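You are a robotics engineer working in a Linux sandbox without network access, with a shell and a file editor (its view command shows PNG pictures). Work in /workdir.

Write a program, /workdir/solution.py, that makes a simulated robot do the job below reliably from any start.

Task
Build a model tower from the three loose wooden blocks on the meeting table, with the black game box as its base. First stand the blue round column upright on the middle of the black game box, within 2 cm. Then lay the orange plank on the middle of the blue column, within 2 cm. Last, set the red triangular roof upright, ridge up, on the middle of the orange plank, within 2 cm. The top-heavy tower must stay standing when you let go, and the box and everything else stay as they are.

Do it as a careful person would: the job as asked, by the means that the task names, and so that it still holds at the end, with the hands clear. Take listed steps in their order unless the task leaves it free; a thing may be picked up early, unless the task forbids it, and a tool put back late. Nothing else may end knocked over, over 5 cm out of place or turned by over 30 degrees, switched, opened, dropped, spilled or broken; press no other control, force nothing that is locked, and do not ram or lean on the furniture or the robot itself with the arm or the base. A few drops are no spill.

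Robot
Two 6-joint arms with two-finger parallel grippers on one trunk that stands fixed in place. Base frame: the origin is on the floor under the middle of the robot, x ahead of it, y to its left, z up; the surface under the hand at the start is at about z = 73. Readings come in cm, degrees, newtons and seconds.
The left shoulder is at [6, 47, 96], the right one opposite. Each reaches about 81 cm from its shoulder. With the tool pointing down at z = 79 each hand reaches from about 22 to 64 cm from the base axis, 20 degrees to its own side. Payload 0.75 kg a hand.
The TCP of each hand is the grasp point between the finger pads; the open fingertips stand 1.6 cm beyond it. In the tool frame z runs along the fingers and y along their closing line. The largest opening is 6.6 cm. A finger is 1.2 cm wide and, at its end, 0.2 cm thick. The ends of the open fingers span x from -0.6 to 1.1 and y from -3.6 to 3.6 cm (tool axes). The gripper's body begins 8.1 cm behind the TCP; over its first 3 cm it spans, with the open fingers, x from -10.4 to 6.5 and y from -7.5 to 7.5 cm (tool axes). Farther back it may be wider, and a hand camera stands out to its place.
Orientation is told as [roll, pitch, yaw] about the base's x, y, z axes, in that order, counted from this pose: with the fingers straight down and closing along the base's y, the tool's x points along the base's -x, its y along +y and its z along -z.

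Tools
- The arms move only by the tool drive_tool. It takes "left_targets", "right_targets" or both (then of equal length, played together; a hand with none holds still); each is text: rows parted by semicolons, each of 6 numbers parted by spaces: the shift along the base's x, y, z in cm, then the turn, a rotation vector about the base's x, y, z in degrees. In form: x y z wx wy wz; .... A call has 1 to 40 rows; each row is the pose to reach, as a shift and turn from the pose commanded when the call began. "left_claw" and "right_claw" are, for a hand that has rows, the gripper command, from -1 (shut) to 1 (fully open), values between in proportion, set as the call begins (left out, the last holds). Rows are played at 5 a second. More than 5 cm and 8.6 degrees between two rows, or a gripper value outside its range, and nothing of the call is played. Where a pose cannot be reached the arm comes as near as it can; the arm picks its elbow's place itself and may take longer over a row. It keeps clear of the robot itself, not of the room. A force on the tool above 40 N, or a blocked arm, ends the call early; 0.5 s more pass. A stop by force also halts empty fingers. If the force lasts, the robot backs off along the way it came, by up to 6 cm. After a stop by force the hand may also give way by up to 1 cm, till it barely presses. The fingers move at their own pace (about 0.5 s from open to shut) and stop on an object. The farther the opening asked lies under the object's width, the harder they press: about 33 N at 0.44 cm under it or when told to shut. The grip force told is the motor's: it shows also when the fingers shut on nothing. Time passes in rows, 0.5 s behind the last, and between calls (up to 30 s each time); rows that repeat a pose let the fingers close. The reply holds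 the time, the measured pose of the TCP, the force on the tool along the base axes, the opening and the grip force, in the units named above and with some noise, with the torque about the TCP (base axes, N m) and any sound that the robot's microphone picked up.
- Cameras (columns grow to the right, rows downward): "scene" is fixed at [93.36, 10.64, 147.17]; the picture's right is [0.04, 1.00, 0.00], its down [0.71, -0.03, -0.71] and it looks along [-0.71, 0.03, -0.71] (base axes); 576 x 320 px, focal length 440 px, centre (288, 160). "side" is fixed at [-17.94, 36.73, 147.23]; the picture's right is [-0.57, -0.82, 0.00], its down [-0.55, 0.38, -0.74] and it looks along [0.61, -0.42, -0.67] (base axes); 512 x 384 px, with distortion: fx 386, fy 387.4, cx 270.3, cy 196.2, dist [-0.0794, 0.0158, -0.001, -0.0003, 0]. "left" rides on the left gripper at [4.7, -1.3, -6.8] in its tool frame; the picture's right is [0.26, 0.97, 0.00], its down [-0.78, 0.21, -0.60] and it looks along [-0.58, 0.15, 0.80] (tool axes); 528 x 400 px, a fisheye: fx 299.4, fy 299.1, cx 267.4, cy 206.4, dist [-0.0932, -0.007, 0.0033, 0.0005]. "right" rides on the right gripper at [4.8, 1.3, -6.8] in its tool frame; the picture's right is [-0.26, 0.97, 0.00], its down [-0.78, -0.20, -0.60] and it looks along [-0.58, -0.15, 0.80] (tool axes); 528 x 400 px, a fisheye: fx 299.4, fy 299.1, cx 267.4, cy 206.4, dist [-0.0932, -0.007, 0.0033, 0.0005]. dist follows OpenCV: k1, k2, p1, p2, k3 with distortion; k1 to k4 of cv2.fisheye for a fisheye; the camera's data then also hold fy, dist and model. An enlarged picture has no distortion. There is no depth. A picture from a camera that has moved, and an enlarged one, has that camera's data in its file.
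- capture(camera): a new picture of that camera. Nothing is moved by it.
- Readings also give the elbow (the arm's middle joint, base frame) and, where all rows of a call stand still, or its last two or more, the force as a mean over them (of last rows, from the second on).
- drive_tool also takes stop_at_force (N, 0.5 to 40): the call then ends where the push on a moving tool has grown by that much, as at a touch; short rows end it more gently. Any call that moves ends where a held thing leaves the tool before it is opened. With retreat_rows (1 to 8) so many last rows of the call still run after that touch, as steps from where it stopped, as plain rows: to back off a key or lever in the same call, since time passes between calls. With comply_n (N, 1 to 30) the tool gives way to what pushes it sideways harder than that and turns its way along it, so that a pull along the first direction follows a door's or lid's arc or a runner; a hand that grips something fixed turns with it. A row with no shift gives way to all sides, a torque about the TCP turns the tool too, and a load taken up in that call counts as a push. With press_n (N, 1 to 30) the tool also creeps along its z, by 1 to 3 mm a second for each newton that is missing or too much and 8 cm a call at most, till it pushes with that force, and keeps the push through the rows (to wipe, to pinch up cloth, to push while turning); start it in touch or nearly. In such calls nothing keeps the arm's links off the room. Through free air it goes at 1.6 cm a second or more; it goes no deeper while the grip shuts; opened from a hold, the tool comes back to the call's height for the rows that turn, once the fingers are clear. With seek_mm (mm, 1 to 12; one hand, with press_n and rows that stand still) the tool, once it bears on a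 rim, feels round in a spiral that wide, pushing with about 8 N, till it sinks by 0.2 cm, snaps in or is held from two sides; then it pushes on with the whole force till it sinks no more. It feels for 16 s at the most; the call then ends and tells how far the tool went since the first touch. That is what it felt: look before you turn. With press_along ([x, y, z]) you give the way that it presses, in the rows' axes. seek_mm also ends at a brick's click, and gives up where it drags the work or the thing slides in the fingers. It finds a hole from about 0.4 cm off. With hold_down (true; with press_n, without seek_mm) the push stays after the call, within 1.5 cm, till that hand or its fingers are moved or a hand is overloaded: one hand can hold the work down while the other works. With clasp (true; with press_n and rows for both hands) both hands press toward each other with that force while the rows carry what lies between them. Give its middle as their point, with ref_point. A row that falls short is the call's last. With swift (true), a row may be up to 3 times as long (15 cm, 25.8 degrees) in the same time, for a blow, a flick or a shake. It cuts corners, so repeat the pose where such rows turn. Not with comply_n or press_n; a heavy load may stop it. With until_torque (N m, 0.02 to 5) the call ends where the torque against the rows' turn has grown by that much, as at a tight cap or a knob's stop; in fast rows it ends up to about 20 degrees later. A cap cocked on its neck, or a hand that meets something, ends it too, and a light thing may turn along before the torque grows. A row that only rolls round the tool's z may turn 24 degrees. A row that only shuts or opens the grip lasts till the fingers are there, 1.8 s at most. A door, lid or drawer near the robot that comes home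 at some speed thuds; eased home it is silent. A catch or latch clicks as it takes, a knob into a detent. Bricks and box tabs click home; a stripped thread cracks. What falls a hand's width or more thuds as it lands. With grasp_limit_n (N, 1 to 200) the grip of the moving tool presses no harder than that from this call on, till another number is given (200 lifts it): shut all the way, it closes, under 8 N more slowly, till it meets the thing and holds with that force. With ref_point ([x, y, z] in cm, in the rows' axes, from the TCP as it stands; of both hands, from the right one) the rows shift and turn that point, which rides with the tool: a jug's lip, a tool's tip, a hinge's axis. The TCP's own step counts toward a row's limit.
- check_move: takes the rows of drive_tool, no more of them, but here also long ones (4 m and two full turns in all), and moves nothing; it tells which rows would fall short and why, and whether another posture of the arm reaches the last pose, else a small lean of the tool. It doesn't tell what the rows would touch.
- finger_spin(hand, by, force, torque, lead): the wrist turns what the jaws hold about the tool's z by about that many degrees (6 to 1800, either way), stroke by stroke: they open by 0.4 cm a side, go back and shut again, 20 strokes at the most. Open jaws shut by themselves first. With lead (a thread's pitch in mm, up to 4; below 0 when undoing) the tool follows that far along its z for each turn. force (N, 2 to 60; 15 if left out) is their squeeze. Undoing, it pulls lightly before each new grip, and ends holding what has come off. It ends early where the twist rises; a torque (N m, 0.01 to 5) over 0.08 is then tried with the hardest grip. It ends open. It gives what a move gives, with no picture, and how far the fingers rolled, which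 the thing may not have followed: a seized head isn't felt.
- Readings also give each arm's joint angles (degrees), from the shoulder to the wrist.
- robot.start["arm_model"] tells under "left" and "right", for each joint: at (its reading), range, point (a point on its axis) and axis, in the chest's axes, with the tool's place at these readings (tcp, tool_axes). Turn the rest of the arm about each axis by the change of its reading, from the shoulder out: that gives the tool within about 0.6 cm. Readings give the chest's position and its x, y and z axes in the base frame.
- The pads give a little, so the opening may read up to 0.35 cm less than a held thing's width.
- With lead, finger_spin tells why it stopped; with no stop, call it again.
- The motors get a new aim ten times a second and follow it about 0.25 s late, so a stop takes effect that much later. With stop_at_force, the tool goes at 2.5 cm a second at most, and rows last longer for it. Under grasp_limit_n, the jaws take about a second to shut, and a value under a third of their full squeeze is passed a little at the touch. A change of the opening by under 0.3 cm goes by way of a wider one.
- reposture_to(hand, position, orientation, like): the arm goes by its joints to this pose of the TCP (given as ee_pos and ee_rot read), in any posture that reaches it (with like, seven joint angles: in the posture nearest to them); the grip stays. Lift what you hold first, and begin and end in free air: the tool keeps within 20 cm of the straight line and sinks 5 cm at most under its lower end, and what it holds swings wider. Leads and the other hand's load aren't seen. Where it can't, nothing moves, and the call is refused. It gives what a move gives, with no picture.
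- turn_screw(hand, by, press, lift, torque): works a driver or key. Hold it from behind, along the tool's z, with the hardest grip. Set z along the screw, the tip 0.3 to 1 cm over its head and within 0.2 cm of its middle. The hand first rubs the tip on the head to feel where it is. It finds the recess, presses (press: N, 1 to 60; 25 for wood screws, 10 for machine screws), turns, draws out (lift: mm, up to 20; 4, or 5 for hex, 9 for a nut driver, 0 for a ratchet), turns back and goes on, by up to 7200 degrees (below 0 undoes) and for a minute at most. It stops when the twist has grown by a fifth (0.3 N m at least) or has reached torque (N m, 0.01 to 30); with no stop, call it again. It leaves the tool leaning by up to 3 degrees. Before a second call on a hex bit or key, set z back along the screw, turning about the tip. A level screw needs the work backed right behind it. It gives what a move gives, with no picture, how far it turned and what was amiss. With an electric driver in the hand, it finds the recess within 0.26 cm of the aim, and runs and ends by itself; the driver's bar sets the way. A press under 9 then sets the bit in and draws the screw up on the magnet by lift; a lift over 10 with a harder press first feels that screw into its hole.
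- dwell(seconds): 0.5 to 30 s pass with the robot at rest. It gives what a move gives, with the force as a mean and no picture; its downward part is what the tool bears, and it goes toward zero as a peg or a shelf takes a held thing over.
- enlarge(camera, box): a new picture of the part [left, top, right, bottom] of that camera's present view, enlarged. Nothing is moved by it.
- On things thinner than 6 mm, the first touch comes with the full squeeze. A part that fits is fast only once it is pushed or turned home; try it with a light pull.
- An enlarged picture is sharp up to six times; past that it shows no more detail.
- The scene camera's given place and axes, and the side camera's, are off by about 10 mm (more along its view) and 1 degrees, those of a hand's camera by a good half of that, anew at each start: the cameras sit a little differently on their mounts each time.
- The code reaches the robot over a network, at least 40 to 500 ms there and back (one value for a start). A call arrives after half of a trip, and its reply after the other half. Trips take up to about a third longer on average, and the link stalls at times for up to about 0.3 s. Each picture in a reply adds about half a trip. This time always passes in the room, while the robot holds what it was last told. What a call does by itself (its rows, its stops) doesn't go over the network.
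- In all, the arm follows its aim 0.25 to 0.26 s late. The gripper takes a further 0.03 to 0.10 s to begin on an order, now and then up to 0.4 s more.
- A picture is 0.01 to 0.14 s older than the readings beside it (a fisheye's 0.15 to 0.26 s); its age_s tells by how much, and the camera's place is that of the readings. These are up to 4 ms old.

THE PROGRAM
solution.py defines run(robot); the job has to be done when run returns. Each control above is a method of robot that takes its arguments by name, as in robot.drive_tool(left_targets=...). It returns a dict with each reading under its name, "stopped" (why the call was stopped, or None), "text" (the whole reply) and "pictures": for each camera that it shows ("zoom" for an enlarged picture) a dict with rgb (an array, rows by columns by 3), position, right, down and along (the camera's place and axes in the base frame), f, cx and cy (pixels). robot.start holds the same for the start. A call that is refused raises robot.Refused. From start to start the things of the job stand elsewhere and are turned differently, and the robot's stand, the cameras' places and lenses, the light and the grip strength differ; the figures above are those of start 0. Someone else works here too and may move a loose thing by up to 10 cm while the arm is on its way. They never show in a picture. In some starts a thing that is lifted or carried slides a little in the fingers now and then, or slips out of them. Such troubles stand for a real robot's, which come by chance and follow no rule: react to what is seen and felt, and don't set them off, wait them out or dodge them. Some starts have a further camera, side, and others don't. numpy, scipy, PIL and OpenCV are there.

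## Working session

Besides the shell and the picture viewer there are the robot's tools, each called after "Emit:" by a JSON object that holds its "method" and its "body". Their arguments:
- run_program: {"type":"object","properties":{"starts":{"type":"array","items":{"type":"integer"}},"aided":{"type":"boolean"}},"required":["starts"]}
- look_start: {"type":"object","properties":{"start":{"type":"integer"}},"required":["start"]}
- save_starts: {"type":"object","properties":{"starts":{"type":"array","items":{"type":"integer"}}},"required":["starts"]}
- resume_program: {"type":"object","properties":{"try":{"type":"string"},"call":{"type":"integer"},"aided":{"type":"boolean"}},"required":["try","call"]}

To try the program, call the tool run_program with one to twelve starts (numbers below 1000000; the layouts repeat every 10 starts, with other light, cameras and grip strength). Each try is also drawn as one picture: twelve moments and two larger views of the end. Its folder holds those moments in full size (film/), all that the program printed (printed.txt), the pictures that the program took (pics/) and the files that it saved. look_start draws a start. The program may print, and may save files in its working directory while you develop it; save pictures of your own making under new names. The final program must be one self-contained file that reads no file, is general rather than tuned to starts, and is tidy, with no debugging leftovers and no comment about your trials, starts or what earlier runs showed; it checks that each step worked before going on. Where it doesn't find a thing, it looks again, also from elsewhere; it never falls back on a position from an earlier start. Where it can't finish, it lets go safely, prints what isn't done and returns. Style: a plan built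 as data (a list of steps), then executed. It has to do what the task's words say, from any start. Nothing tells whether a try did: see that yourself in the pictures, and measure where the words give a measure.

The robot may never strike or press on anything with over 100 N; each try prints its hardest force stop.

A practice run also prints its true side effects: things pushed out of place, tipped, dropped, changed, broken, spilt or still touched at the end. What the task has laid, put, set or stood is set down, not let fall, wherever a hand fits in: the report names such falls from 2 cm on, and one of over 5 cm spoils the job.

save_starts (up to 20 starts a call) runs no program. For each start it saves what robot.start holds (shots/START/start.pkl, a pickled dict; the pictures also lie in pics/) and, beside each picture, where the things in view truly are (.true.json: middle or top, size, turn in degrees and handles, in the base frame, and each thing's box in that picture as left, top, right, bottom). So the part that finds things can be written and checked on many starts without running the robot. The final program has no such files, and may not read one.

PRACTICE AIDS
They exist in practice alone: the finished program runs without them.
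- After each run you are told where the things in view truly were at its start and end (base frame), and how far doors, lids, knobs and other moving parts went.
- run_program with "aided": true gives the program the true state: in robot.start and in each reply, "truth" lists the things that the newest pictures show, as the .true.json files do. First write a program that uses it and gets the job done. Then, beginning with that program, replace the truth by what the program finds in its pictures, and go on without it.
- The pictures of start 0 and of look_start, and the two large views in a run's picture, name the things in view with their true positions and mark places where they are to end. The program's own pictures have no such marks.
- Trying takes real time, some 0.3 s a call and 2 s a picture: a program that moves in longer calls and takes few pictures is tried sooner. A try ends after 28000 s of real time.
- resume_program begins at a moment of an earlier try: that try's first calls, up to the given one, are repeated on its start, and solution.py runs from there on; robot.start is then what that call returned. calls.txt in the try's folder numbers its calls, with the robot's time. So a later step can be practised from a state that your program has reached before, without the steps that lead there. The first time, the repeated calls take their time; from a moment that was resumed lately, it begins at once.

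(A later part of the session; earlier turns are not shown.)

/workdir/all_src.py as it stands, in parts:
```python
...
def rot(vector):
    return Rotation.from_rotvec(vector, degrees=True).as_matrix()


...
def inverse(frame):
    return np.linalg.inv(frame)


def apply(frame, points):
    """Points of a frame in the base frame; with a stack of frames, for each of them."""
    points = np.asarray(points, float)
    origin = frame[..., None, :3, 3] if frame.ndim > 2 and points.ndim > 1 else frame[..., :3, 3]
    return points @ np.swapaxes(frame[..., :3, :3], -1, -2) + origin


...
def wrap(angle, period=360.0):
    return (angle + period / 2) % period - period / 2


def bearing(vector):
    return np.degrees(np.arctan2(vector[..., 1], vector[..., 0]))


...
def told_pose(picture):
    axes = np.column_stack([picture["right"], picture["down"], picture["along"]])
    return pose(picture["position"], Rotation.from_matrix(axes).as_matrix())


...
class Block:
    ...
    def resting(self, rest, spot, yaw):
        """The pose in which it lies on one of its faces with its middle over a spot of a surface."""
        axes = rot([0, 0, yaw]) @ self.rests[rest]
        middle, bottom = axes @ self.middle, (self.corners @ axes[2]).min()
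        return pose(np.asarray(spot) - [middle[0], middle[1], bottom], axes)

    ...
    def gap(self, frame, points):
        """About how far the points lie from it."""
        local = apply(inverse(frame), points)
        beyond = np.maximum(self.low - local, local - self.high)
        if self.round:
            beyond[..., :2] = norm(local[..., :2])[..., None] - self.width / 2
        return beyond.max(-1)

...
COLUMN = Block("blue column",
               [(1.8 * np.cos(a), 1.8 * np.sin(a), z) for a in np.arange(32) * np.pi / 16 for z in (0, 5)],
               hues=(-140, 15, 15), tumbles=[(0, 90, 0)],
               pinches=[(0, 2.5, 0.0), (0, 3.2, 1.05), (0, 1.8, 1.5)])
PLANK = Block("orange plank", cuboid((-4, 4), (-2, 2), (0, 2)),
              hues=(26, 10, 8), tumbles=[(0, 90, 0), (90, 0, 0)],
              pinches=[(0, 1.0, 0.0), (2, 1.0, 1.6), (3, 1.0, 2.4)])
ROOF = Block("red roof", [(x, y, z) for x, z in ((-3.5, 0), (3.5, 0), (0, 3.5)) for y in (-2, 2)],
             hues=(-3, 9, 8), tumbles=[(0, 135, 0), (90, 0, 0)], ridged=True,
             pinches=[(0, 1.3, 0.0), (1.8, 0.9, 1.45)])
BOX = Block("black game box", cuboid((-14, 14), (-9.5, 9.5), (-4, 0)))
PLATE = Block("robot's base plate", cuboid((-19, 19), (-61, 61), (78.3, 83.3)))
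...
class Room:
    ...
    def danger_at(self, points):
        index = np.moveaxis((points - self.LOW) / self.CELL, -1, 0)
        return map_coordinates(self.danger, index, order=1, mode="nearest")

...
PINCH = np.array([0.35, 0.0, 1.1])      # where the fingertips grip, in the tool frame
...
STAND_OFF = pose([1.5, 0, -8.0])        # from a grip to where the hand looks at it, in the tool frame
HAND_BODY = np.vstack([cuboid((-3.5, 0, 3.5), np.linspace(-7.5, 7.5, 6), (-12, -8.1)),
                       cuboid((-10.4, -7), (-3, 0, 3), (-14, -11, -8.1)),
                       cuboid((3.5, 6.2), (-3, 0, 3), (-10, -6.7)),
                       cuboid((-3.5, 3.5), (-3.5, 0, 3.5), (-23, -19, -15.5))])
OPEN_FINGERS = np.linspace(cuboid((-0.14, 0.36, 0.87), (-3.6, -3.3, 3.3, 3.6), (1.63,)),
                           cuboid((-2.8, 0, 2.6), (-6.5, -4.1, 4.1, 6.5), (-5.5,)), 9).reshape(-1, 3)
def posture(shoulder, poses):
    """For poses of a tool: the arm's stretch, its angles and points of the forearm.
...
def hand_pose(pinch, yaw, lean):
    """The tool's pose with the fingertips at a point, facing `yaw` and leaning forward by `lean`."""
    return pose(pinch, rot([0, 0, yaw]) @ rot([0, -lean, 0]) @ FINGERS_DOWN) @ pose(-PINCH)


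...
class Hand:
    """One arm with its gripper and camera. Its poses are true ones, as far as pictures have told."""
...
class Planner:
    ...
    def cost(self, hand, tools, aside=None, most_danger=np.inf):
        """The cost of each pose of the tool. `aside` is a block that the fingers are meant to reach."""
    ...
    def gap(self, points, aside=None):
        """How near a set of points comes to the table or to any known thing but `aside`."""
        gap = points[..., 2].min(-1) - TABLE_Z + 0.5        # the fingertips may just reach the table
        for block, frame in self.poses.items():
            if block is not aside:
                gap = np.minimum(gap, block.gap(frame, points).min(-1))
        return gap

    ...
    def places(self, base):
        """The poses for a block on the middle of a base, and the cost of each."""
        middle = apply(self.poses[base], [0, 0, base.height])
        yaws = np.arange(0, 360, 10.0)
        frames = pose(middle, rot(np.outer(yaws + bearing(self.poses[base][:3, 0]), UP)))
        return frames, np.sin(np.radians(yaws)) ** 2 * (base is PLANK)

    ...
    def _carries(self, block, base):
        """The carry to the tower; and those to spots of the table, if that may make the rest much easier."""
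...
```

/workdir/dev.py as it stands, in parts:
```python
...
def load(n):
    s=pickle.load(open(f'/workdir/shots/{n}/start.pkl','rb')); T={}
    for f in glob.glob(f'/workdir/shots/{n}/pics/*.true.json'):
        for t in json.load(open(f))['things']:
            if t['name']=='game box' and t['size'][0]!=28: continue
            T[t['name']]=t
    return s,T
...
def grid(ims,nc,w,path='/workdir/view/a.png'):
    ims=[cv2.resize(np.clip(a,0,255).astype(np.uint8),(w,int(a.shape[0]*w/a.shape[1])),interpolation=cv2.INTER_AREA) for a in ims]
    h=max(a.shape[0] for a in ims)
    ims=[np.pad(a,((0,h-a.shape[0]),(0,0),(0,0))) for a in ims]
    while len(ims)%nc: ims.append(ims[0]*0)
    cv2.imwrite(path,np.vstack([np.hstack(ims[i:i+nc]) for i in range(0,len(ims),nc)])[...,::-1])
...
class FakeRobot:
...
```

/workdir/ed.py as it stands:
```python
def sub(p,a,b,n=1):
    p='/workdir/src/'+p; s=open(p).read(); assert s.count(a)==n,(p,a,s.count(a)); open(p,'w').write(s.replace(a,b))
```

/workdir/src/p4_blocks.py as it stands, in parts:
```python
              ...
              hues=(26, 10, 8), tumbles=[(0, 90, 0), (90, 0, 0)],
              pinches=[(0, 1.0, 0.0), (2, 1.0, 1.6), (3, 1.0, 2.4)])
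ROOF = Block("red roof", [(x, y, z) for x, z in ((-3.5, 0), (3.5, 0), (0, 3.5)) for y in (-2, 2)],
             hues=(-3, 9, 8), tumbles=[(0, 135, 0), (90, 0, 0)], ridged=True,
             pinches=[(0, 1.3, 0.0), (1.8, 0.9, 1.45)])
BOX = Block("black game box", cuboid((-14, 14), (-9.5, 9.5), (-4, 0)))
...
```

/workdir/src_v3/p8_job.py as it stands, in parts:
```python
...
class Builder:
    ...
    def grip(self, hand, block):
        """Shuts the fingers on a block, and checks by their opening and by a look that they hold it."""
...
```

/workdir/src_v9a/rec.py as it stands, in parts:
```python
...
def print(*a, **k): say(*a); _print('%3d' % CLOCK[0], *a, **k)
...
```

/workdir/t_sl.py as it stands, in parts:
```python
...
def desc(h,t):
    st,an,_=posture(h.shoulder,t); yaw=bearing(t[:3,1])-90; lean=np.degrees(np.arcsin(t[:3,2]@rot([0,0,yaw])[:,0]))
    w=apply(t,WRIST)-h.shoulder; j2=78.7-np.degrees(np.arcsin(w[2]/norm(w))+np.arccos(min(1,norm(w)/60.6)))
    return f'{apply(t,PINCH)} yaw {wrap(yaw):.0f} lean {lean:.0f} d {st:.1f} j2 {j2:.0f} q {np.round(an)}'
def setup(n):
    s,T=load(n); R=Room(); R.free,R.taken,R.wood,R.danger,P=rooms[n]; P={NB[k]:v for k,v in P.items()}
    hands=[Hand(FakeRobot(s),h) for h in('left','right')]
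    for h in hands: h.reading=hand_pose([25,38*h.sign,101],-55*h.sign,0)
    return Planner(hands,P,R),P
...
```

View /workdir/view/a.png

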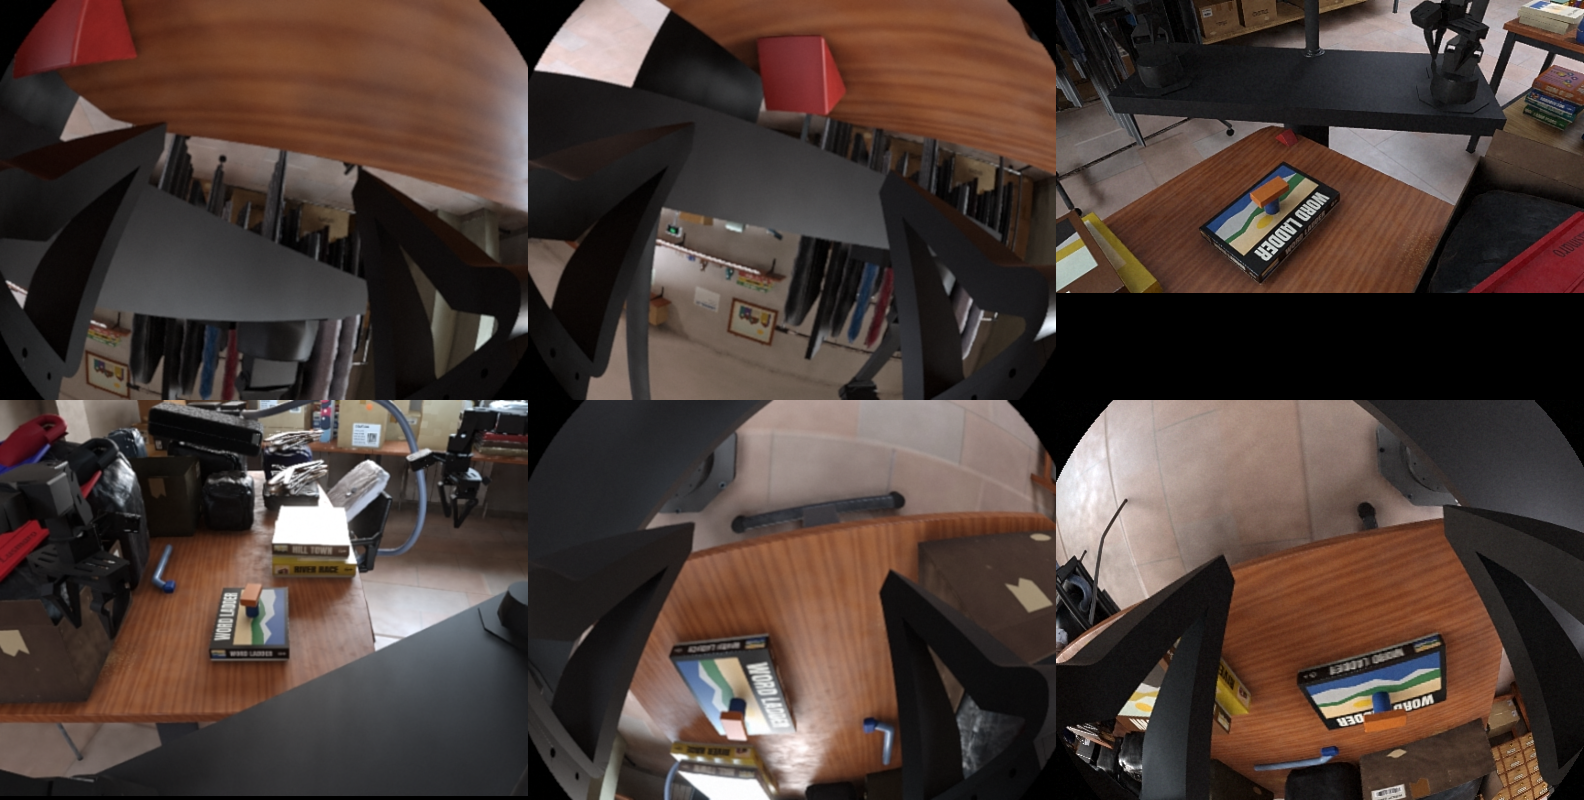

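```bash
cd /workdir && cat > /tmp/q.py <<'EOF'
import sys; sys.path.insert(0,'/workdir')
from t_sl import *
pl,P=setup(3)
P[COLUMN]=pl.places(BOX)[0][0]; P[PLANK]=pl.places(COLUMN)[0][0]
grips,gc=pl.grips(ROOF)
def parts(h,t):
    st,an,fo=posture(h.shoulder,t); f,b=apply(t,OPEN_FINGERS),apply(t,HAND_BODY)
    g=lambda p:{k.name[-5:]:round(float(k.gap(v,p).min()),2) for k,v in P.items() if k in(BOX,PLATE)}|{'tab':round(float(p[:,2].min()-72.5),2)}
    return f'd {st:.1f} q {np.round(an)} f {g(f)} b {g(b)} dang {pl.room.danger_at(np.vstack([f,b])).max():.2f} cost {pl.cost(h,t[None],ROOF,.85)[0]:.1f}'
for x in (20,19.5,19):
  P[ROOF]=ROOF.resting(0,[x,-2.9,73],53)
  print('x',x)
  h=pl.hands[0]
  for along,hh in ((0,1.3),(1.8,.9)):
    for yaw in (-159,-170,180):
      for lean in (37.5,45,52.5):
        sl=np.sin(np.radians(2*lean)); sk=wrap(yaw+127)
        t=hand_pose(apply(P[ROOF],[along,-0.6*sl*np.sin(np.radians(sk)),hh+.2*sl]),yaw,lean)
        if x==19.5 or lean==45: print(' ',along,yaw,lean,parts(h,t),'|| off',round(pl.cost(h,(t@STAND_OFF)[None],ROOF,.85)[0],1))
EOF
python /tmp/q.py; cat t_plate.py | head -30; grep -n "PLATE" src/p*.py | cut -c1-160
```

```text
x 20
  0 -159 45 d 52.6 q [-47.  72. 124.  23.] f {'plate': -0.02, 'e box': 6.59, 'tab': 1.26} b {'plate': 1.59, 'e box': 1.47, 'tab': 3.38} dang 0.00 cost 232.7 || off 0.4
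  0 -170 45 d 55.2 q [-42.  82. 126.  18.] f {'plate': 0.64, 'e box': 7.98, 'tab': 1.26} b {'plate': 2.9, 'e box': 2.25, 'tab': 3.38} dang 0.00 cost 2.3 || off 2.4
  0 180 45 d 57.5 q [-38.  91. 128.  12.] f {'plate': 1.23, 'e box': 8.13, 'tab': 1.26} b {'plate': 2.9, 'e box': 2.63, 'tab': 3.38} dang 0.00 cost 3.6 || off 373.1
  1.8 -159 45 d 52.1 q [-47.  72. 126.  23.] f {'plate': 0.82, 'e box': 4.8, 'tab': 0.86} b {'plate': 2.5, 'e box': 1.26, 'tab': 2.98} dang 0.00 cost 2.4 || off 0.4
  1.8 -170 45 d 54.6 q [-41.  81. 128.  19.] f {'plate': 1.63, 'e box': 6.19, 'tab': 0.86} b {'plate': 2.52, 'e box': 1.64, 'tab': 2.98} dang 0.00 cost 2.0 || off 2.0
  1.8 180 45 d 56.8 q [-37.  90. 131.  14.] f {'plate': 2.16, 'e box': 7.48, 'tab': 0.86} b {'plate': 3.01, 'e box': 1.05, 'tab': 2.98} dang 0.00 cost 4.2 || off 338.5
x 19.5
  0 -159 37.5 d 51.9 q [-41.  66. 119.  26.] f {'plate': -0.92, 'e box': 7.2, 'tab': 1.26} b {'plate': 0.84, 'e box': 2.74, 'tab': 4.62} dang 0.00 cost 372.5 || off 0.3
  0 -159 45 d 52.4 q [-47.  71. 124.  23.] f {'plate': -0.5, 'e box': 6.84, 'tab': 1.26} b {'plate': 1.09, 'e box': 1.9, 'tab': 3.38} dang 0.00 cost 293.0 || off 0.3
  0 -159 52.5 d 53.0 q [-53.  76. 128.  20.] f {'plate': -0.0, 'e box': 6.57, 'tab': 1.26} b {'plate': 2.19, 'e box': 1.65, 'tab': 2.1} dang 0.00 cost 230.6 || off 1.9
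  0 -170 37.5 d 54.1 q [-37.  75. 123.  22.] f {'plate': -0.08, 'e box': 8.53, 'tab': 1.26} b {'plate': 1.39, 'e box': 3.12, 'tab': 4.62} dang 0.00 cost 238.7 || off 1.2
  0 -170 45 d 55.0 q [-42.  81. 126.  18.] f {'plate': 0.37, 'e box': 8.23, 'tab': 1.26} b {'plate': 2.6, 'e box': 2.68, 'tab': 3.38} dang 0.00 cost 7.0 || off 2.1
  0 -170 52.5 d 55.9 q [-47.  87. 128.  14.] f {'plate': 0.59, 'e box': 8.01, 'tab': 1.26} b {'plate': 2.62, 'e box': 2.38, 'tab': 2.1} dang 0.00 cost 3.2 || off 8.8
  0 180 37.5 d 56.1 q [-33.  84. 127.  18.] f {'plate': 0.53, 'e box': 8.93, 'tab': 1.26} b {'plate': 2.68, 'e box': 3.39, 'tab': 4.62} dang 0.00 cost 3.3 || off 5.5
  0 180 45 d 57.2 q [-38.  90. 128.  13.] f {'plate': 0.98, 'e box': 8.56, 'tab': 1.26} b {'plate': 2.9, 'e box': 3.06, 'tab': 3.38} dang 0.00 cost 3.1 || off 349.7
  0 180 52.5 d 58.4 q [-43.  97. 128.   7.] f {'plate': 1.32, 'e box': 8.24, 'tab': 1.26} b {'plate': 2.95, 'e box': 2.72, 'tab': 2.1} dang 0.00 cost 112.4 || off 423.4
  1.8 -159 37.5 d 51.2 q [-41.  66. 122.  27.] f {'plate': 0.04, 'e box': 5.41, 'tab': 0.86} b {'plate': 1.03, 'e box': 2.34, 'tab': 4.22} dang 0.00 cost 228.1 || off 0.3
  1.8 -159 45 d 51.8 q [-47.  71. 126.  24.] f {'plate': 0.56, 'e box': 5.05, 'tab': 0.86} b {'plate': 2.17, 'e box': 1.69, 'tab': 2.98} dang 0.00 cost 2.9 || off 0.4
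  1.8 -159 52.5 d 52.5 q [-52.  76. 130.  20.] f {'plate': 0.92, 'e box': 4.78, 'tab': 0.86} b {'plate': 2.9, 'e box': 1.44, 'tab': 1.7} dang 0.00 cost 2.1 || off 2.3
  1.8 -170 37.5 d 53.4 q [-36.  75. 126.  23.] f {'plate': 0.79, 'e box': 6.74, 'tab': 0.86} b {'plate': 2.47, 'e box': 2.34, 'tab': 4.22} dang 0.00 cost 1.5 || off 0.9
  1.8 -170 45 d 54.4 q [-42.  80. 128.  19.] f {'plate': 1.23, 'e box': 6.44, 'tab': 0.86} b {'plate': 2.5, 'e box': 1.89, 'tab': 2.98} dang 0.00 cost 1.7 || off 1.8
  1.8 -170 52.5 d 55.4 q [-47.  86. 130.  15.] f {'plate': 1.67, 'e box': 6.22, 'tab': 0.86} b {'plate': 3.53, 'e box': 1.65, 'tab': 1.7} dang 0.00 cost 2.3 || off 7.2
  1.8 180 37.5 d 55.3 q [-32.  83. 130.  19.] f {'plate': 1.6, 'e box': 7.97, 'tab': 0.86} b {'plate': 2.57, 'e box': 2.34, 'tab': 4.22} dang 0.00 cost 1.7 || off 3.1
  1.8 180 45 d 56.6 q [-37.  89. 131.  14.] f {'plate': 1.66, 'e box': 7.74, 'tab': 0.86} b {'plate': 2.51, 'e box': 1.34, 'tab': 2.98} dang 0.00 cost 3.5 || off 327.3
  1.8 180 52.5 d 57.8 q [-42.  97. 130.   9.] f {'plate': 2.01, 'e box': 7.56, 'tab': 0.86} b {'plate': 4.04, 'e box': 1.11, 'tab': 1.7} dang 0.00 cost 108.6 || off 411.9
x 19
  0 -159 45 d 52.1 q [-48.  70. 124.  24.] f {'plate': -0.78, 'e box': 7.09, 'tab': 1.26} b {'plate': 0.59, 'e box': 2.33, 'tab': 3.38} dang 0.00 cost 444.9 || off 0.3
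  0 -170 45 d 54.7 q [-42.  80. 126.  19.] f {'plate': -0.03, 'e box': 8.48, 'tab': 1.26} b {'plate': 2.1, 'e box': 3.11, 'tab': 3.38} dang 0.00 cost 233.1 || off 1.8
  0 180 45 d 57.0 q [-38.  90. 128.  14.] f {'plate': 0.48, 'e box': 8.99, 'tab': 1.26} b {'plate': 2.9, 'e box': 3.34, 'tab': 3.38} dang 0.00 cost 5.2 || off 334.7
  1.8 -159 45 d 51.5 q [-47.  70. 126.  24.] f {'plate': 0.06, 'e box': 5.31, 'tab': 0.86} b {'plate': 1.67, 'e box': 2.12, 'tab': 2.98} dang 0.00 cost 225.3 || off 0.4
  1.8 -170 45 d 54.1 q [-42.  80. 128.  20.] f {'plate': 0.77, 'e box': 6.7, 'tab': 0.86} b {'plate': 2.5, 'e box': 2.14, 'tab': 2.98} dang 0.00 cost 1.7 || off 1.5
  1.8 180 45 d 56.3 q [-38.  89. 131.  15.] f {'plate': 1.56, 'e box': 7.99, 'tab': 0.86} b {'plate': 2.5, 'e box': 1.77, 'tab': 2.98} dang 0.00 cost 2.7 || off 319.2
from dev import *
cams=pickle.load(open('cams.pkl','rb'))
def boxlines(lo,hi):
    c=np.array([[x,y,z] for x in(lo[0],hi[0]) for y in(lo[1],hi[1]) for z in(lo[2],hi[2])],float)
    return np.vstack([along_line(a,b,.3)[0] for i,a in enumerate(c) for b in c[i+1:] if np.sum(a!=b)==1])
PARTS=[((-3.5,-7.5,-12),(3.5,7.5,-8.1)),((-10.4,-3,-14),(-3,3,-8.1)),((3,-3,-10),(6.5,3,-6.5)),((-3.5,-3.5,-23),(3.5,3.5,-12))]
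ims=[]
for n,c in [(6,'scene'),(8,'scene'),(2,'scene'),(5,'scene')]:
    s,T=load(n); v=start_view(s,c); v.carrier=cams[n,c]
    im=cv2.resize(255*(v.rgb/255)**.5,None,fx=2,fy=2).astype(np.uint8)
    for p in v.pixels(boxlines((-13,-60,78.3),(19,60,83.3))): cv2.circle(im,tuple(np.int32(np.clip((p+.5)*2,-9,3000))),1,(0,255,0),-1)
    for h in('left','right'):
        for lo,hi in PARTS:
            for p in v.pixels(apply(rpose(s,h),boxlines(lo,hi))): cv2.circle(im,tuple(np.int32(np.clip((p+.5)*2,-9,3000))),1,(255,255,0),-1)
    ims.append(im)
grid(ims,2,1000)
src/p4_blocks.py:198:PLATE = Block("robot's base plate", cuboid((-19, 19), (-61, 61), (78.3, 83.3)))
src/p5_room.py:13:        rise = np.maximum(0, self.cells[..., 2] - PLATE.high[2])
src/p5_room.py:14:        self.free = self.cells[..., 0] < PLATE.high[0] + 5 + 0.7 * rise     # the arms' own room
src/p8_job.py:15:        self.poses = {PLATE: np.eye(4)}     # of all that is known and in no hand
src/p8_job.py:113:                    if block is not PLATE and frame[2, 3] > LID_Z - 0.5:
src/p8_job.py:341:        self.put(hand, PLATE, frame)
src/p8_job.py:380:            unsure = turn == 0 and base is not PLATE and hand.play > 0.55 + 0.1 * self.setbacks
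```

```bash
cd /workdir && cat > /tmp/e.py <<'EOF'
from ed import sub
sub('p4_blocks.py', "pinches=[(0, 1.0, 0.0), (2, 1.0, 1.6), (3, 1.0, 2.4)])", "pinches=[(along, 1.0, 0.8 * abs(along)) for along in (0, -2, 2, -3, 3)])")
sub('p4_blocks.py', "pinches=[(0, 1.3, 0.0), (1.8, 0.9, 1.45)])", "pinches=[(0, 1.3, 0.0), (-1.8, 0.9, 1.45), (1.8, 0.9, 1.45)])")
EOF
PYTHONPATH=. python /tmp/e.py && cat > /tmp/q.py <<'EOF'
import sys; sys.path.insert(0,'/workdir')
from t_sl import *
pl,P=setup(3)
P[COLUMN]=pl.places(BOX)[0][0]; P[PLANK]=pl.places(COLUMN)[0][0]
for dx in (0,-1,-1.5,-2):
    P[ROOF]=ROOF.resting(0,[20.5+dx,-2.9,73],53)
    t=time.time(); legs=pl._carries(ROOF,PLANK); l=min(legs,key=lambda l:l.cost)
    tool=P[ROOF]@l.grip
    print(dx,'cost %.1f'%l.cost,l.hand.side,desc(l.hand,tool),'grip',apply(l.grip,PINCH),'skew',wrap(bearing(l.grip[:3,1])-90,180).round(),'fgap',[pl.gap(apply(x,OPEN_FINGERS),ROOF).round(2) for x in(tool,tool@STAND_OFF)],l.spot is None,round(time.time()-t,1))
EOF
python /tmp/q.py; cat runs/048_start206/calls.txt | awk '{printf "%s:%s:%s ", $1,$2,substr($4,1,2)}' | cut -c1-7000; ls runs/048_start206/pics | grep png | tr '\n' ' '
```

```text
0 cost 10.7 left [20.25 -2.72 74.49] yaw -159 lean 53 d 53.6 j2 60 q [-52.  77. 127.  19.] grip [0.   0.31 1.49] skew -32.0 fgap [np.float64(0.66), np.float64(2.29)] True 27.1
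-1 cost 15.7 left [20.33 -1.27 74.1 ] yaw -159 lean 45 d 51.8 j2 55 q [-47.  71. 126.  24.] grip [1.8  0.32 1.1 ] skew -32.0 fgap [np.float64(0.56), np.float64(2.86)] True 26.1
-1.5 cost 18.3 left [19.84 -1.28 74.09] yaw -159 lean 53 d 52.2 j2 58 q [-53.  76. 130.  21.] grip [1.8  0.31 1.09] skew -32.0 fgap [np.float64(0.58), np.float64(1.89)] False 25.1
-2 cost 37.2 left [19.34 -1.28 74.09] yaw -159 lean 53 d 51.9 j2 57 q [-53.  75. 130.  21.] grip [1.8  0.31 1.09] skew -32.0 fgap [np.float64(0.11), np.float64(2.26)] False 23.7
1:33.3:dr 2:38.1:dr 3:39.5:dw 4:39.9:ca 5:41.2:dr 6:42.4:dr 7:43.5:dr 8:44.8:dr 9:45.8:dr 10:46.9:dr 11:47.9:dr 12:49.0:dr 13:50.0:dr 14:51.4:dw 15:51.7:ca 16:53.0:dr 17:54.1:dr 18:55.1:dr 19:56.5:dw 20:56.8:ca 21:59.1:dr 22:60.5:dw 23:60.8:ca 24:66.1:dr 25:68.2:dr 26:74.0:dr 27:74.4:ca 28:74.9:ca 29:76.4:dw 30:76.8:ca 31:78.5:dw 32:78.9:ca 33:90.2:dr 34:91.6:dw 35:91.9:ca 36:93.4:dr 37:94.6:dr 38:95.9:dr 39:96.9:dr 40:98.0:dr 41:99.0:dr 42:100.3:dr 43:101.4:dr 44:102.4:dr 45:103.8:dw 46:104.1:ca 47:105.6:dr 48:106.6:dr 49:107.9:dr 50:108.9:dr 51:110.0:dr 52:111.1:dr 53:112.4:dw 54:112.8:ca 55:113.4:ca 56:113.9:ca 57:117.8:dr 58:119.2:dw 59:119.5:ca 60:120.2:ca 61:120.7:ca 62:123.3:dr 63:125.4:dr 64:126.7:dw 65:127.1:ca 66:127.8:ca 67:128.3:ca 68:135.2:dr 69:136.5:dw 70:136.9:ca 71:138.3:dr 72:139.6:dr 73:140.7:dr 74:141.9:dr 75:143.0:dr 76:144.1:dr 77:145.4:dw 78:145.8:ca 79:147.2:dr 80:148.3:dr 81:149.4:dr 82:150.5:dr 83:151.8:dw 84:152.2:ca 85:153.6:dr 86:154.7:dr 87:155.8:dr 88:156.9:dr 89:157.9:dr 90:159.0:dr 91:160.8:dr 92:162.7:dr 93:164.1:dw 94:164.4:ca 95:175.4:dr 96:176.8:dw 97:177.1:ca 98:178.4:dr 99:179.5:dr 100:180.6:dr 101:181.8:dr 102:182.9:dr 103:184.0:dr 104:185.0:dr 105:186.1:dr 106:187.1:dr 107:188.2:dr 108:189.5:dw 109:189.9:ca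 110:191.2:dr 111:192.4:dr 112:193.5:dr 113:194.6:dr 114:195.7:dr 115:197.1:dw 116:197.4:ca 117:199.7:dr 118:201.1:dw 119:201.4:ca 120:206.6:dr 121:208.0:dw 122:208.4:ca 123:210.8:dr 124:211.8:dr 125:213.0:dr 126:214.0:dr 127:215.1:dr 128:216.2:dr 129:217.2:dr 130:218.3:dr 131:219.3:dr 132:220.4:dr 133:221.4:dr 134:222.5:dr 135:223.6:dr 136:224.6:dr 137:225.7:dr 138:226.7:dr 139:227.8:dr 140:228.8:dr 141:229.9:dr 142:231.0:dr 143:232.1:dr 144:233.1:dr 145:234.2:dr 146:235.2:dr 147:236.3:dr 148:237.3:dr 149:238.4:dr 150:239.4:dr 151:240.5:dr 152:241.7:dr 153:242.7:dr 154:243.8:dr 155:245.6:dr 156:247.5:dr 157:252.2:dr 158:252.5:ca 159:253.0:ca 160:254.6:dw 161:254.9:ca 162:256.6:dw 163:256.9:ca 164:277.3:dr 165:278.7:dw 166:279.0:ca 167:280.5:dr 168:281.6:dr 169:282.8:dr 170:283.9:dr 171:284.9:dr 172:286.0:dr 173:287.1:dr 174:288.3:dr 175:289.4:dr 176:290.4:dr 177:291.8:dw 178:292.1:ca 179:293.5:dr 180:294.6:dr 181:295.8:dr 182:296.9:dr 183:298.2:dw 184:298.6:ca 185:299.9:dr 186:301.0:dr 187:302.0:dr 188:303.4:dw 189:303.7:ca 190:306.1:dr 191:307.5:dw 192:307.8:ca 193:311.9:dr 194:314.0:dr 195:318.9:dr 196:319.3:ca 197:319.8:ca 198:321.4:dw 199:321.7:ca 200:323.2:dw 201:323.6:ca 202:346.1:dr 203:347.6:dw 204:348.0:ca 205:353.2:dr 206:353.6:ca 207:354.1:ca 208:355.6:dw 209:355.9:ca 210:357.5:dw 211:357.8:ca 212:382.8:dr 213:384.1:dw 214:384.5:ca 215:389.7:dr 216:390.1:ca 217:390.6:ca 218:392.1:dw 219:392.5:ca 220:394.0:dw 221:394.4:ca 222:419.6:dr 223:420.8:dr 224:422.1:dw 225:422.4:ca 226:423.9:dr 227:425.0:dr 228:426.1:dr 229:427.1:dr 230:428.3:dr 231:429.4:dr 232:430.4:dr 233:431.5:dr 234:432.6:dr 235:433.9:dw 236:434.3:ca 237:435.8:dr 238:437.1:dr 239:438.2:dr 240:439.5:dw 241:439.9:ca 242:441.2:dr 243:442.2:dr 244:443.3:dr 245:444.4:dr 246:445.4:dr 247:446.5:dr 248:447.6:dr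 249:448.7:dr 250:449.9:dr 251:450.9:dr 252:452.0:dr 253:453.0:dr 254:454.9:dr 255:461.4:dr 256:462.5:dr 257:462.9:ca 258:463.4:ca 259:464.9:dw 260:465.2:ca 261:466.8:dw 262:467.1:ca 263:476.6:dr 264:478.0:dw 265:478.3:ca 266:489.7:dr 267:491.0:dw 268:491.4:ca 269:492.8:dr 270:494.0:dr 271:495.3:dr 272:496.5:dr 273:497.8:dr 274:499.0:dr 275:500.3:dr 276:501.3:dr 277:502.7:dw 278:503.0:ca 279:503.6:ca 280:504.2:ca 281:506.8:dr 282:507.9:dr 283:508.9:dr 284:515.3:dr 285:515.6:ca 286:516.1:ca 287:517.7:dw 288:518.0:ca 289:519.6:dw 290:519.9:ca 291:537.7:dr 292:539.0:dr 293:540.3:dw 294:540.7:ca 295:551.9:dr 296:553.3:dw 297:553.6:ca 298:555.0:dr 299:556.5:dr 300:557.5:dr 301:558.6:dr 302:559.8:dr 303:560.8:dr 304:561.9:dr 305:562.9:dr 306:564.3:dw 307:564.6:ca 308:566.0:dr 309:567.0:dr 310:568.1:dr 311:569.4:dr 312:570.4:dr 313:571.5:dr 314:572.9:dw 315:573.2:ca 316:575.5:dr 317:576.9:dw 318:577.3:ca 319:581.7:dr 320:583.1:dw 321:583.4:ca 322:586.5:dr 323:587.9:dw 324:588.2:ca 325:589.6:dr 326:590.9:dr 327:592.1:dr 328:593.3:dr 329:594.4:dr 330:595.4:dr 331:596.8:dw 332:597.1:ca 333:598.5:dr 334:599.6:dr 335:600.9:dw 336:601.3:ca 337:602.6:dr 338:603.7:dr 339:604.8:dr 340:606.6:dr 341:608.5:dr 342:609.8:dw 343:610.2:ca 344:617.9:dr 345:622.0:dr 346:623.3:dw 347:623.7:ca 348:625.2:dr 349:626.5:dr 350:627.6:dr 351:628.7:dr 352:629.9:dr 353:631.0:dr 354:632.0:dr 355:633.1:dr 356:634.4:dw 357:634.8:ca 358:636.1:dr 359:637.4:dr 360:638.4:dr 361:639.5:dr 362:640.5:dr 363:641.6:dr 364:643.0:dw 365:643.3:ca 366:645.6:dr 367:647.0:dw 368:647.4:ca 369:652.6:dr 370:654.6:dr 371:658.7:dr 372:659.1:ca 373:659.6:ca 374:661.1:dw 375:661.4:ca 376:663.0:dw 377:663.3:ca 378:680.0:dr 379:681.4:dw 380:681.7:ca 381:683.1:dr 382:684.4:dr 383:685.4:dr 384:686.5:dr 385:687.5:dr 386:688.6:dr 387:689.6:dr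 388:690.7:dr 389:692.1:dw 390:692.4:ca 391:693.8:dr 392:695.3:dr 393:696.3:dr 394:697.4:dr 395:698.7:dw 396:699.1:ca 397:701.4:dr 398:702.8:dw 399:703.1:ca 400:710.0:dr 401:711.3:dw 402:711.7:ca 403:714.7:dr 404:716.0:dw 405:716.4:ca 406:718.1:dr 407:719.3:dr 408:720.4:dr 409:721.4:dr 410:722.8:dw 411:723.1:ca 412:724.5:dr 413:725.6:dr 414:727.0:dw 415:727.3:ca 416:728.7:dr 417:729.8:dr 418:730.8:dr 419:731.9:dr 420:732.9:dr 421:734.0:dr 422:735.8:dr 423:737.5:dr 424:738.9:dw 425:739.2:ca 426:743.8:dr 427:744.1:ca 428:744.7:ca 429:746.2:dw 430:746.5:ca 431:748.1:dw 432:748.4:ca 
000_left.png 000_right.png 000_scene.png 000_side.png 006_left.png 019_left.png 025_left.png 029_left.png 035_scene.png 036_side.png 038_left.png 040_right.png 044_left.png 057_left.png 066_left.png 067_scene.png 068_side.png 071_left.png 073_scene.png 074_side.png 079_left.png 080_scene.png 081_side.png 085_left.png 094_left.png 101_left.png 112_left.png 116_left.png 129_left.png 137_left.png 140_left.png 144_left.png 183_scene.png 184_side.png 186_left.png 188_right.png 192_left.png 204_left.png 211_left.png 216_left.png 219_left.png 224_scene.png 225_side.png 227_left.png 229_right.png 233_left.png 235_scene.png 236_side.png 238_left.png 240_right.png 244_left.png 246_scene.png 247_side.png 249_left.png 251_right.png 256_left.png 267_left.png 272_left.png 289_scene.png 290_side.png 292_left.png 294_right.png 297_left.png 301_left.png 311_left.png 312_scene.png 313_side.png 318_scene.png 319_side.png 321_left.png 323_right.png 327_left.png 331_left.png 341_left.png 349_left.png 352_left.png 356_left.png 359_left.png 367_left.png 371_left.png 378_left.png 383_right.png 393_right.png 401_right.png 404_right.png 409_scene.png 410_side.png 412_left.png 414_right.png 417_right.png 427_right.png 434_right.png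 437_right.png 440_right.png 443_right.png 449_right.png 453_right.png 464_right.png 466_scene.png 467_side.png 469_left.png 471_right.png 
```

View /workdir/runs/048_start206/film.png

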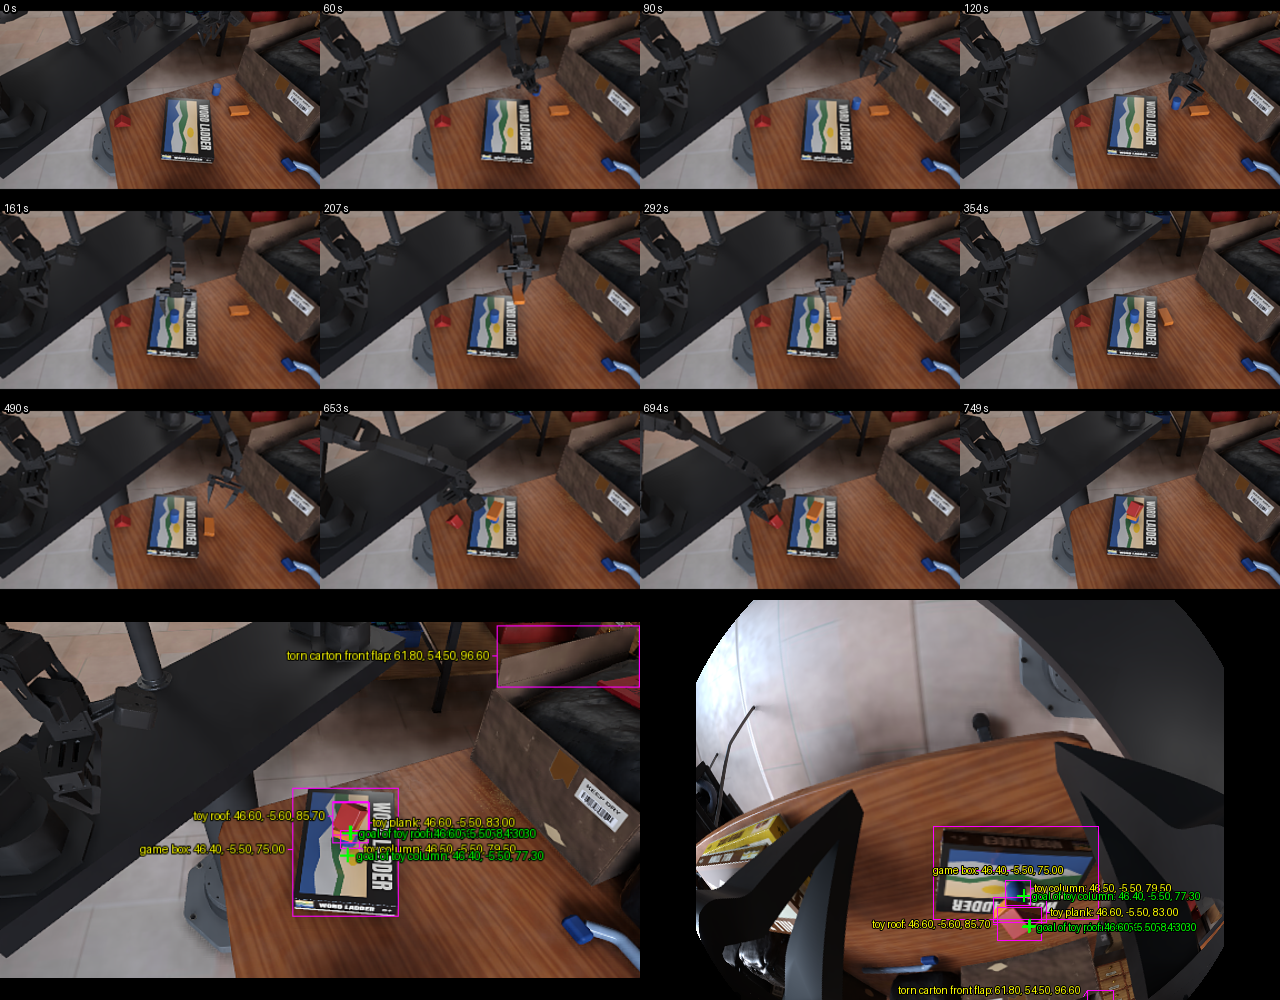

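```bash
cd /workdir && python - <<'EOF'
from dev import *
d='runs/048_start206/pics/'
names=('137_left','140_left','144_left','183_scene','192_left','219_left','224_scene','233_left','244_left','272_left','289_scene','311_left')
ims=[cv2.imread(d+n+'.png')[...,::-1] for n in names]
grid(ims,4,420)
s,T=load(6)
for n in names:
    if 'left' in n:
        j=json.load(open(d+n+'.json')); c=told_pose(j)
        h=Hand(FakeRobot(s),'left'); m=inverse(h.reading)@told_pose(s['pictures']['left']); t=c@inverse(m)
        st,an,_=posture(h.shoulder,t); yaw=bearing(t[:3,1])-90; lean=np.degrees(np.arcsin(t[:3,2]@rot([0,0,yaw])[:,0]))
        print(n,apply(t,PINCH),'yaw %.0f lean %.0f d %.1f'%(wrap(yaw),lean,st),np.round(an))
EOF
```

```text
137_left [64.07 18.96 73.78] yaw 27 lean 36 d 58.5 [ 39.  59. -79.  10.]
140_left [64.16 18.91 73.8 ] yaw 27 lean 37 d 58.5 [ 39.  59. -79.  10.]
144_left [50.77  3.94 87.04] yaw -43 lean 32 d 52.0 [-4. 37.  2. 41.]
192_left [46.55  7.86 86.94] yaw -45 lean 26 d 48.3 [-5. 38.  5. 49.]
219_left [51.1   3.51 77.52] yaw -44 lean 27 d 53.5 [-3. 36.  2. 29.]
233_left [51.73 16.44 82.22] yaw -75 lean 38 d 47.4 [-48.  44.  83.  42.]
244_left [51.69 16.53 82.24] yaw -75 lean 37 d 47.4 [-48.  44.  83.  42.]
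272_left [53.26  9.93 74.28] yaw 102 lean -38 d 51.8 [-51.  41. -95.  25.]
311_left [58.16  2.04 77.28] yaw -81 lean 53 d 58.1 [-60.  49.  84.  11.]
```

View /workdir/view/a.png

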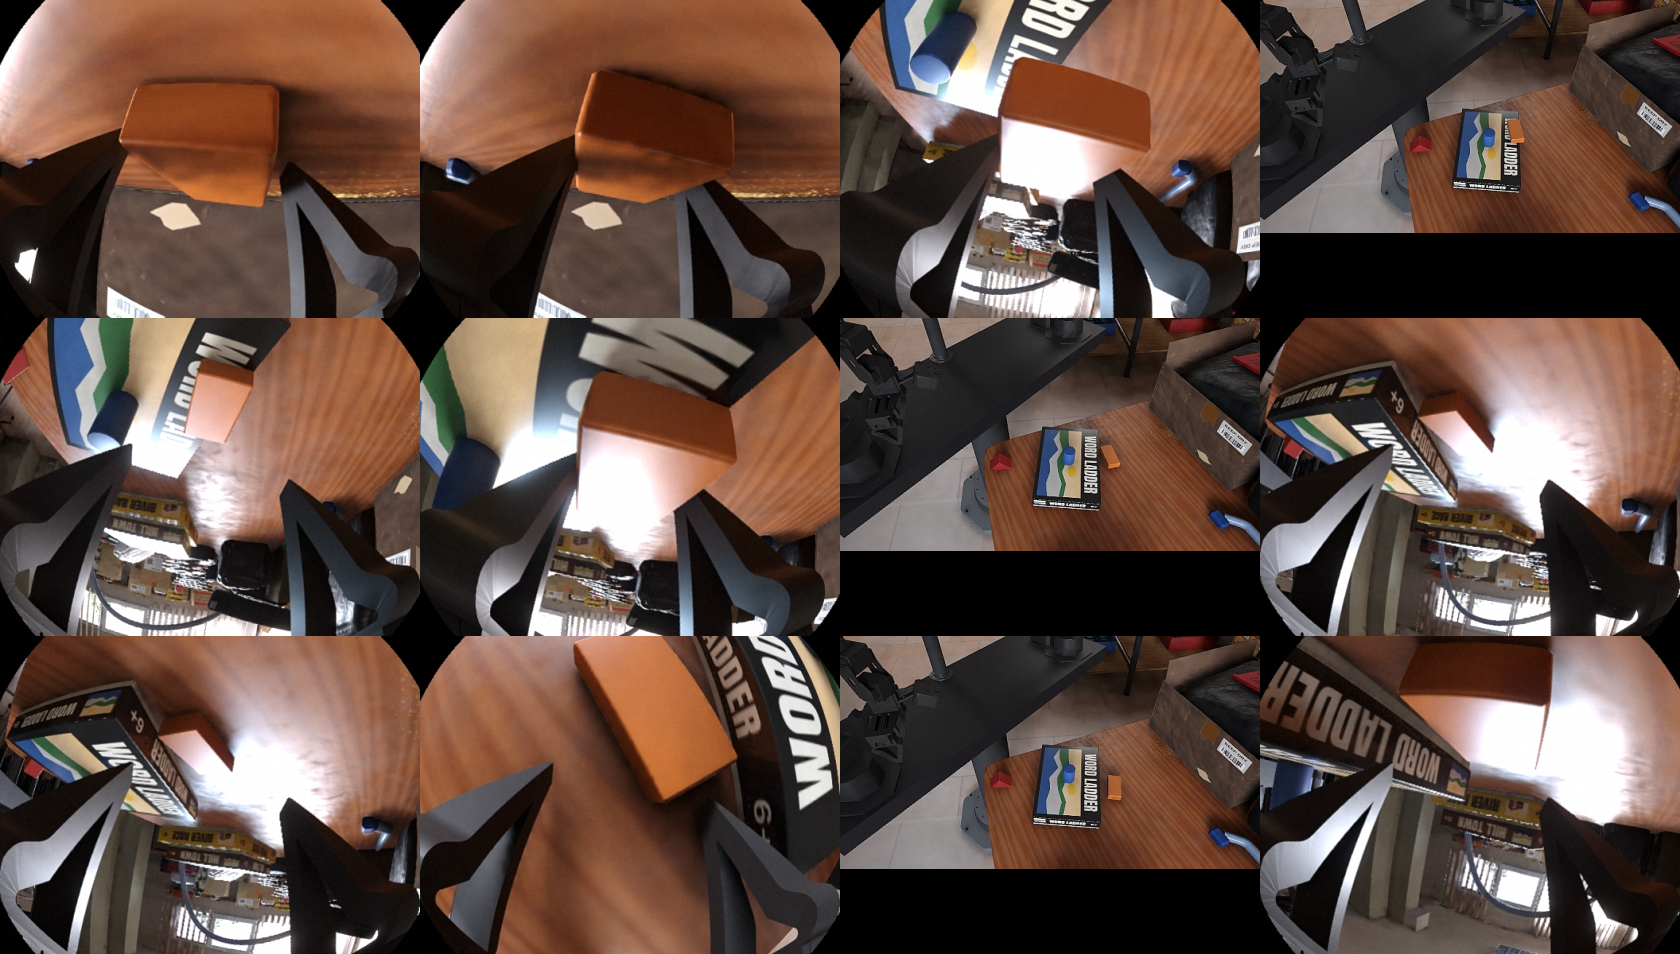

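Emit:
{"method": "save_starts", "body": {"starts": [206,203]}}

```text
shots/206: start.pkl, pics/000_scene.true.json, pics/000_right.true.json, pics/000_left.true.json, pics/000_side.true.json
shots/203: start.pkl, pics/000_scene.true.json, pics/000_right.true.json, pics/000_left.true.json, pics/000_side.true.json
```

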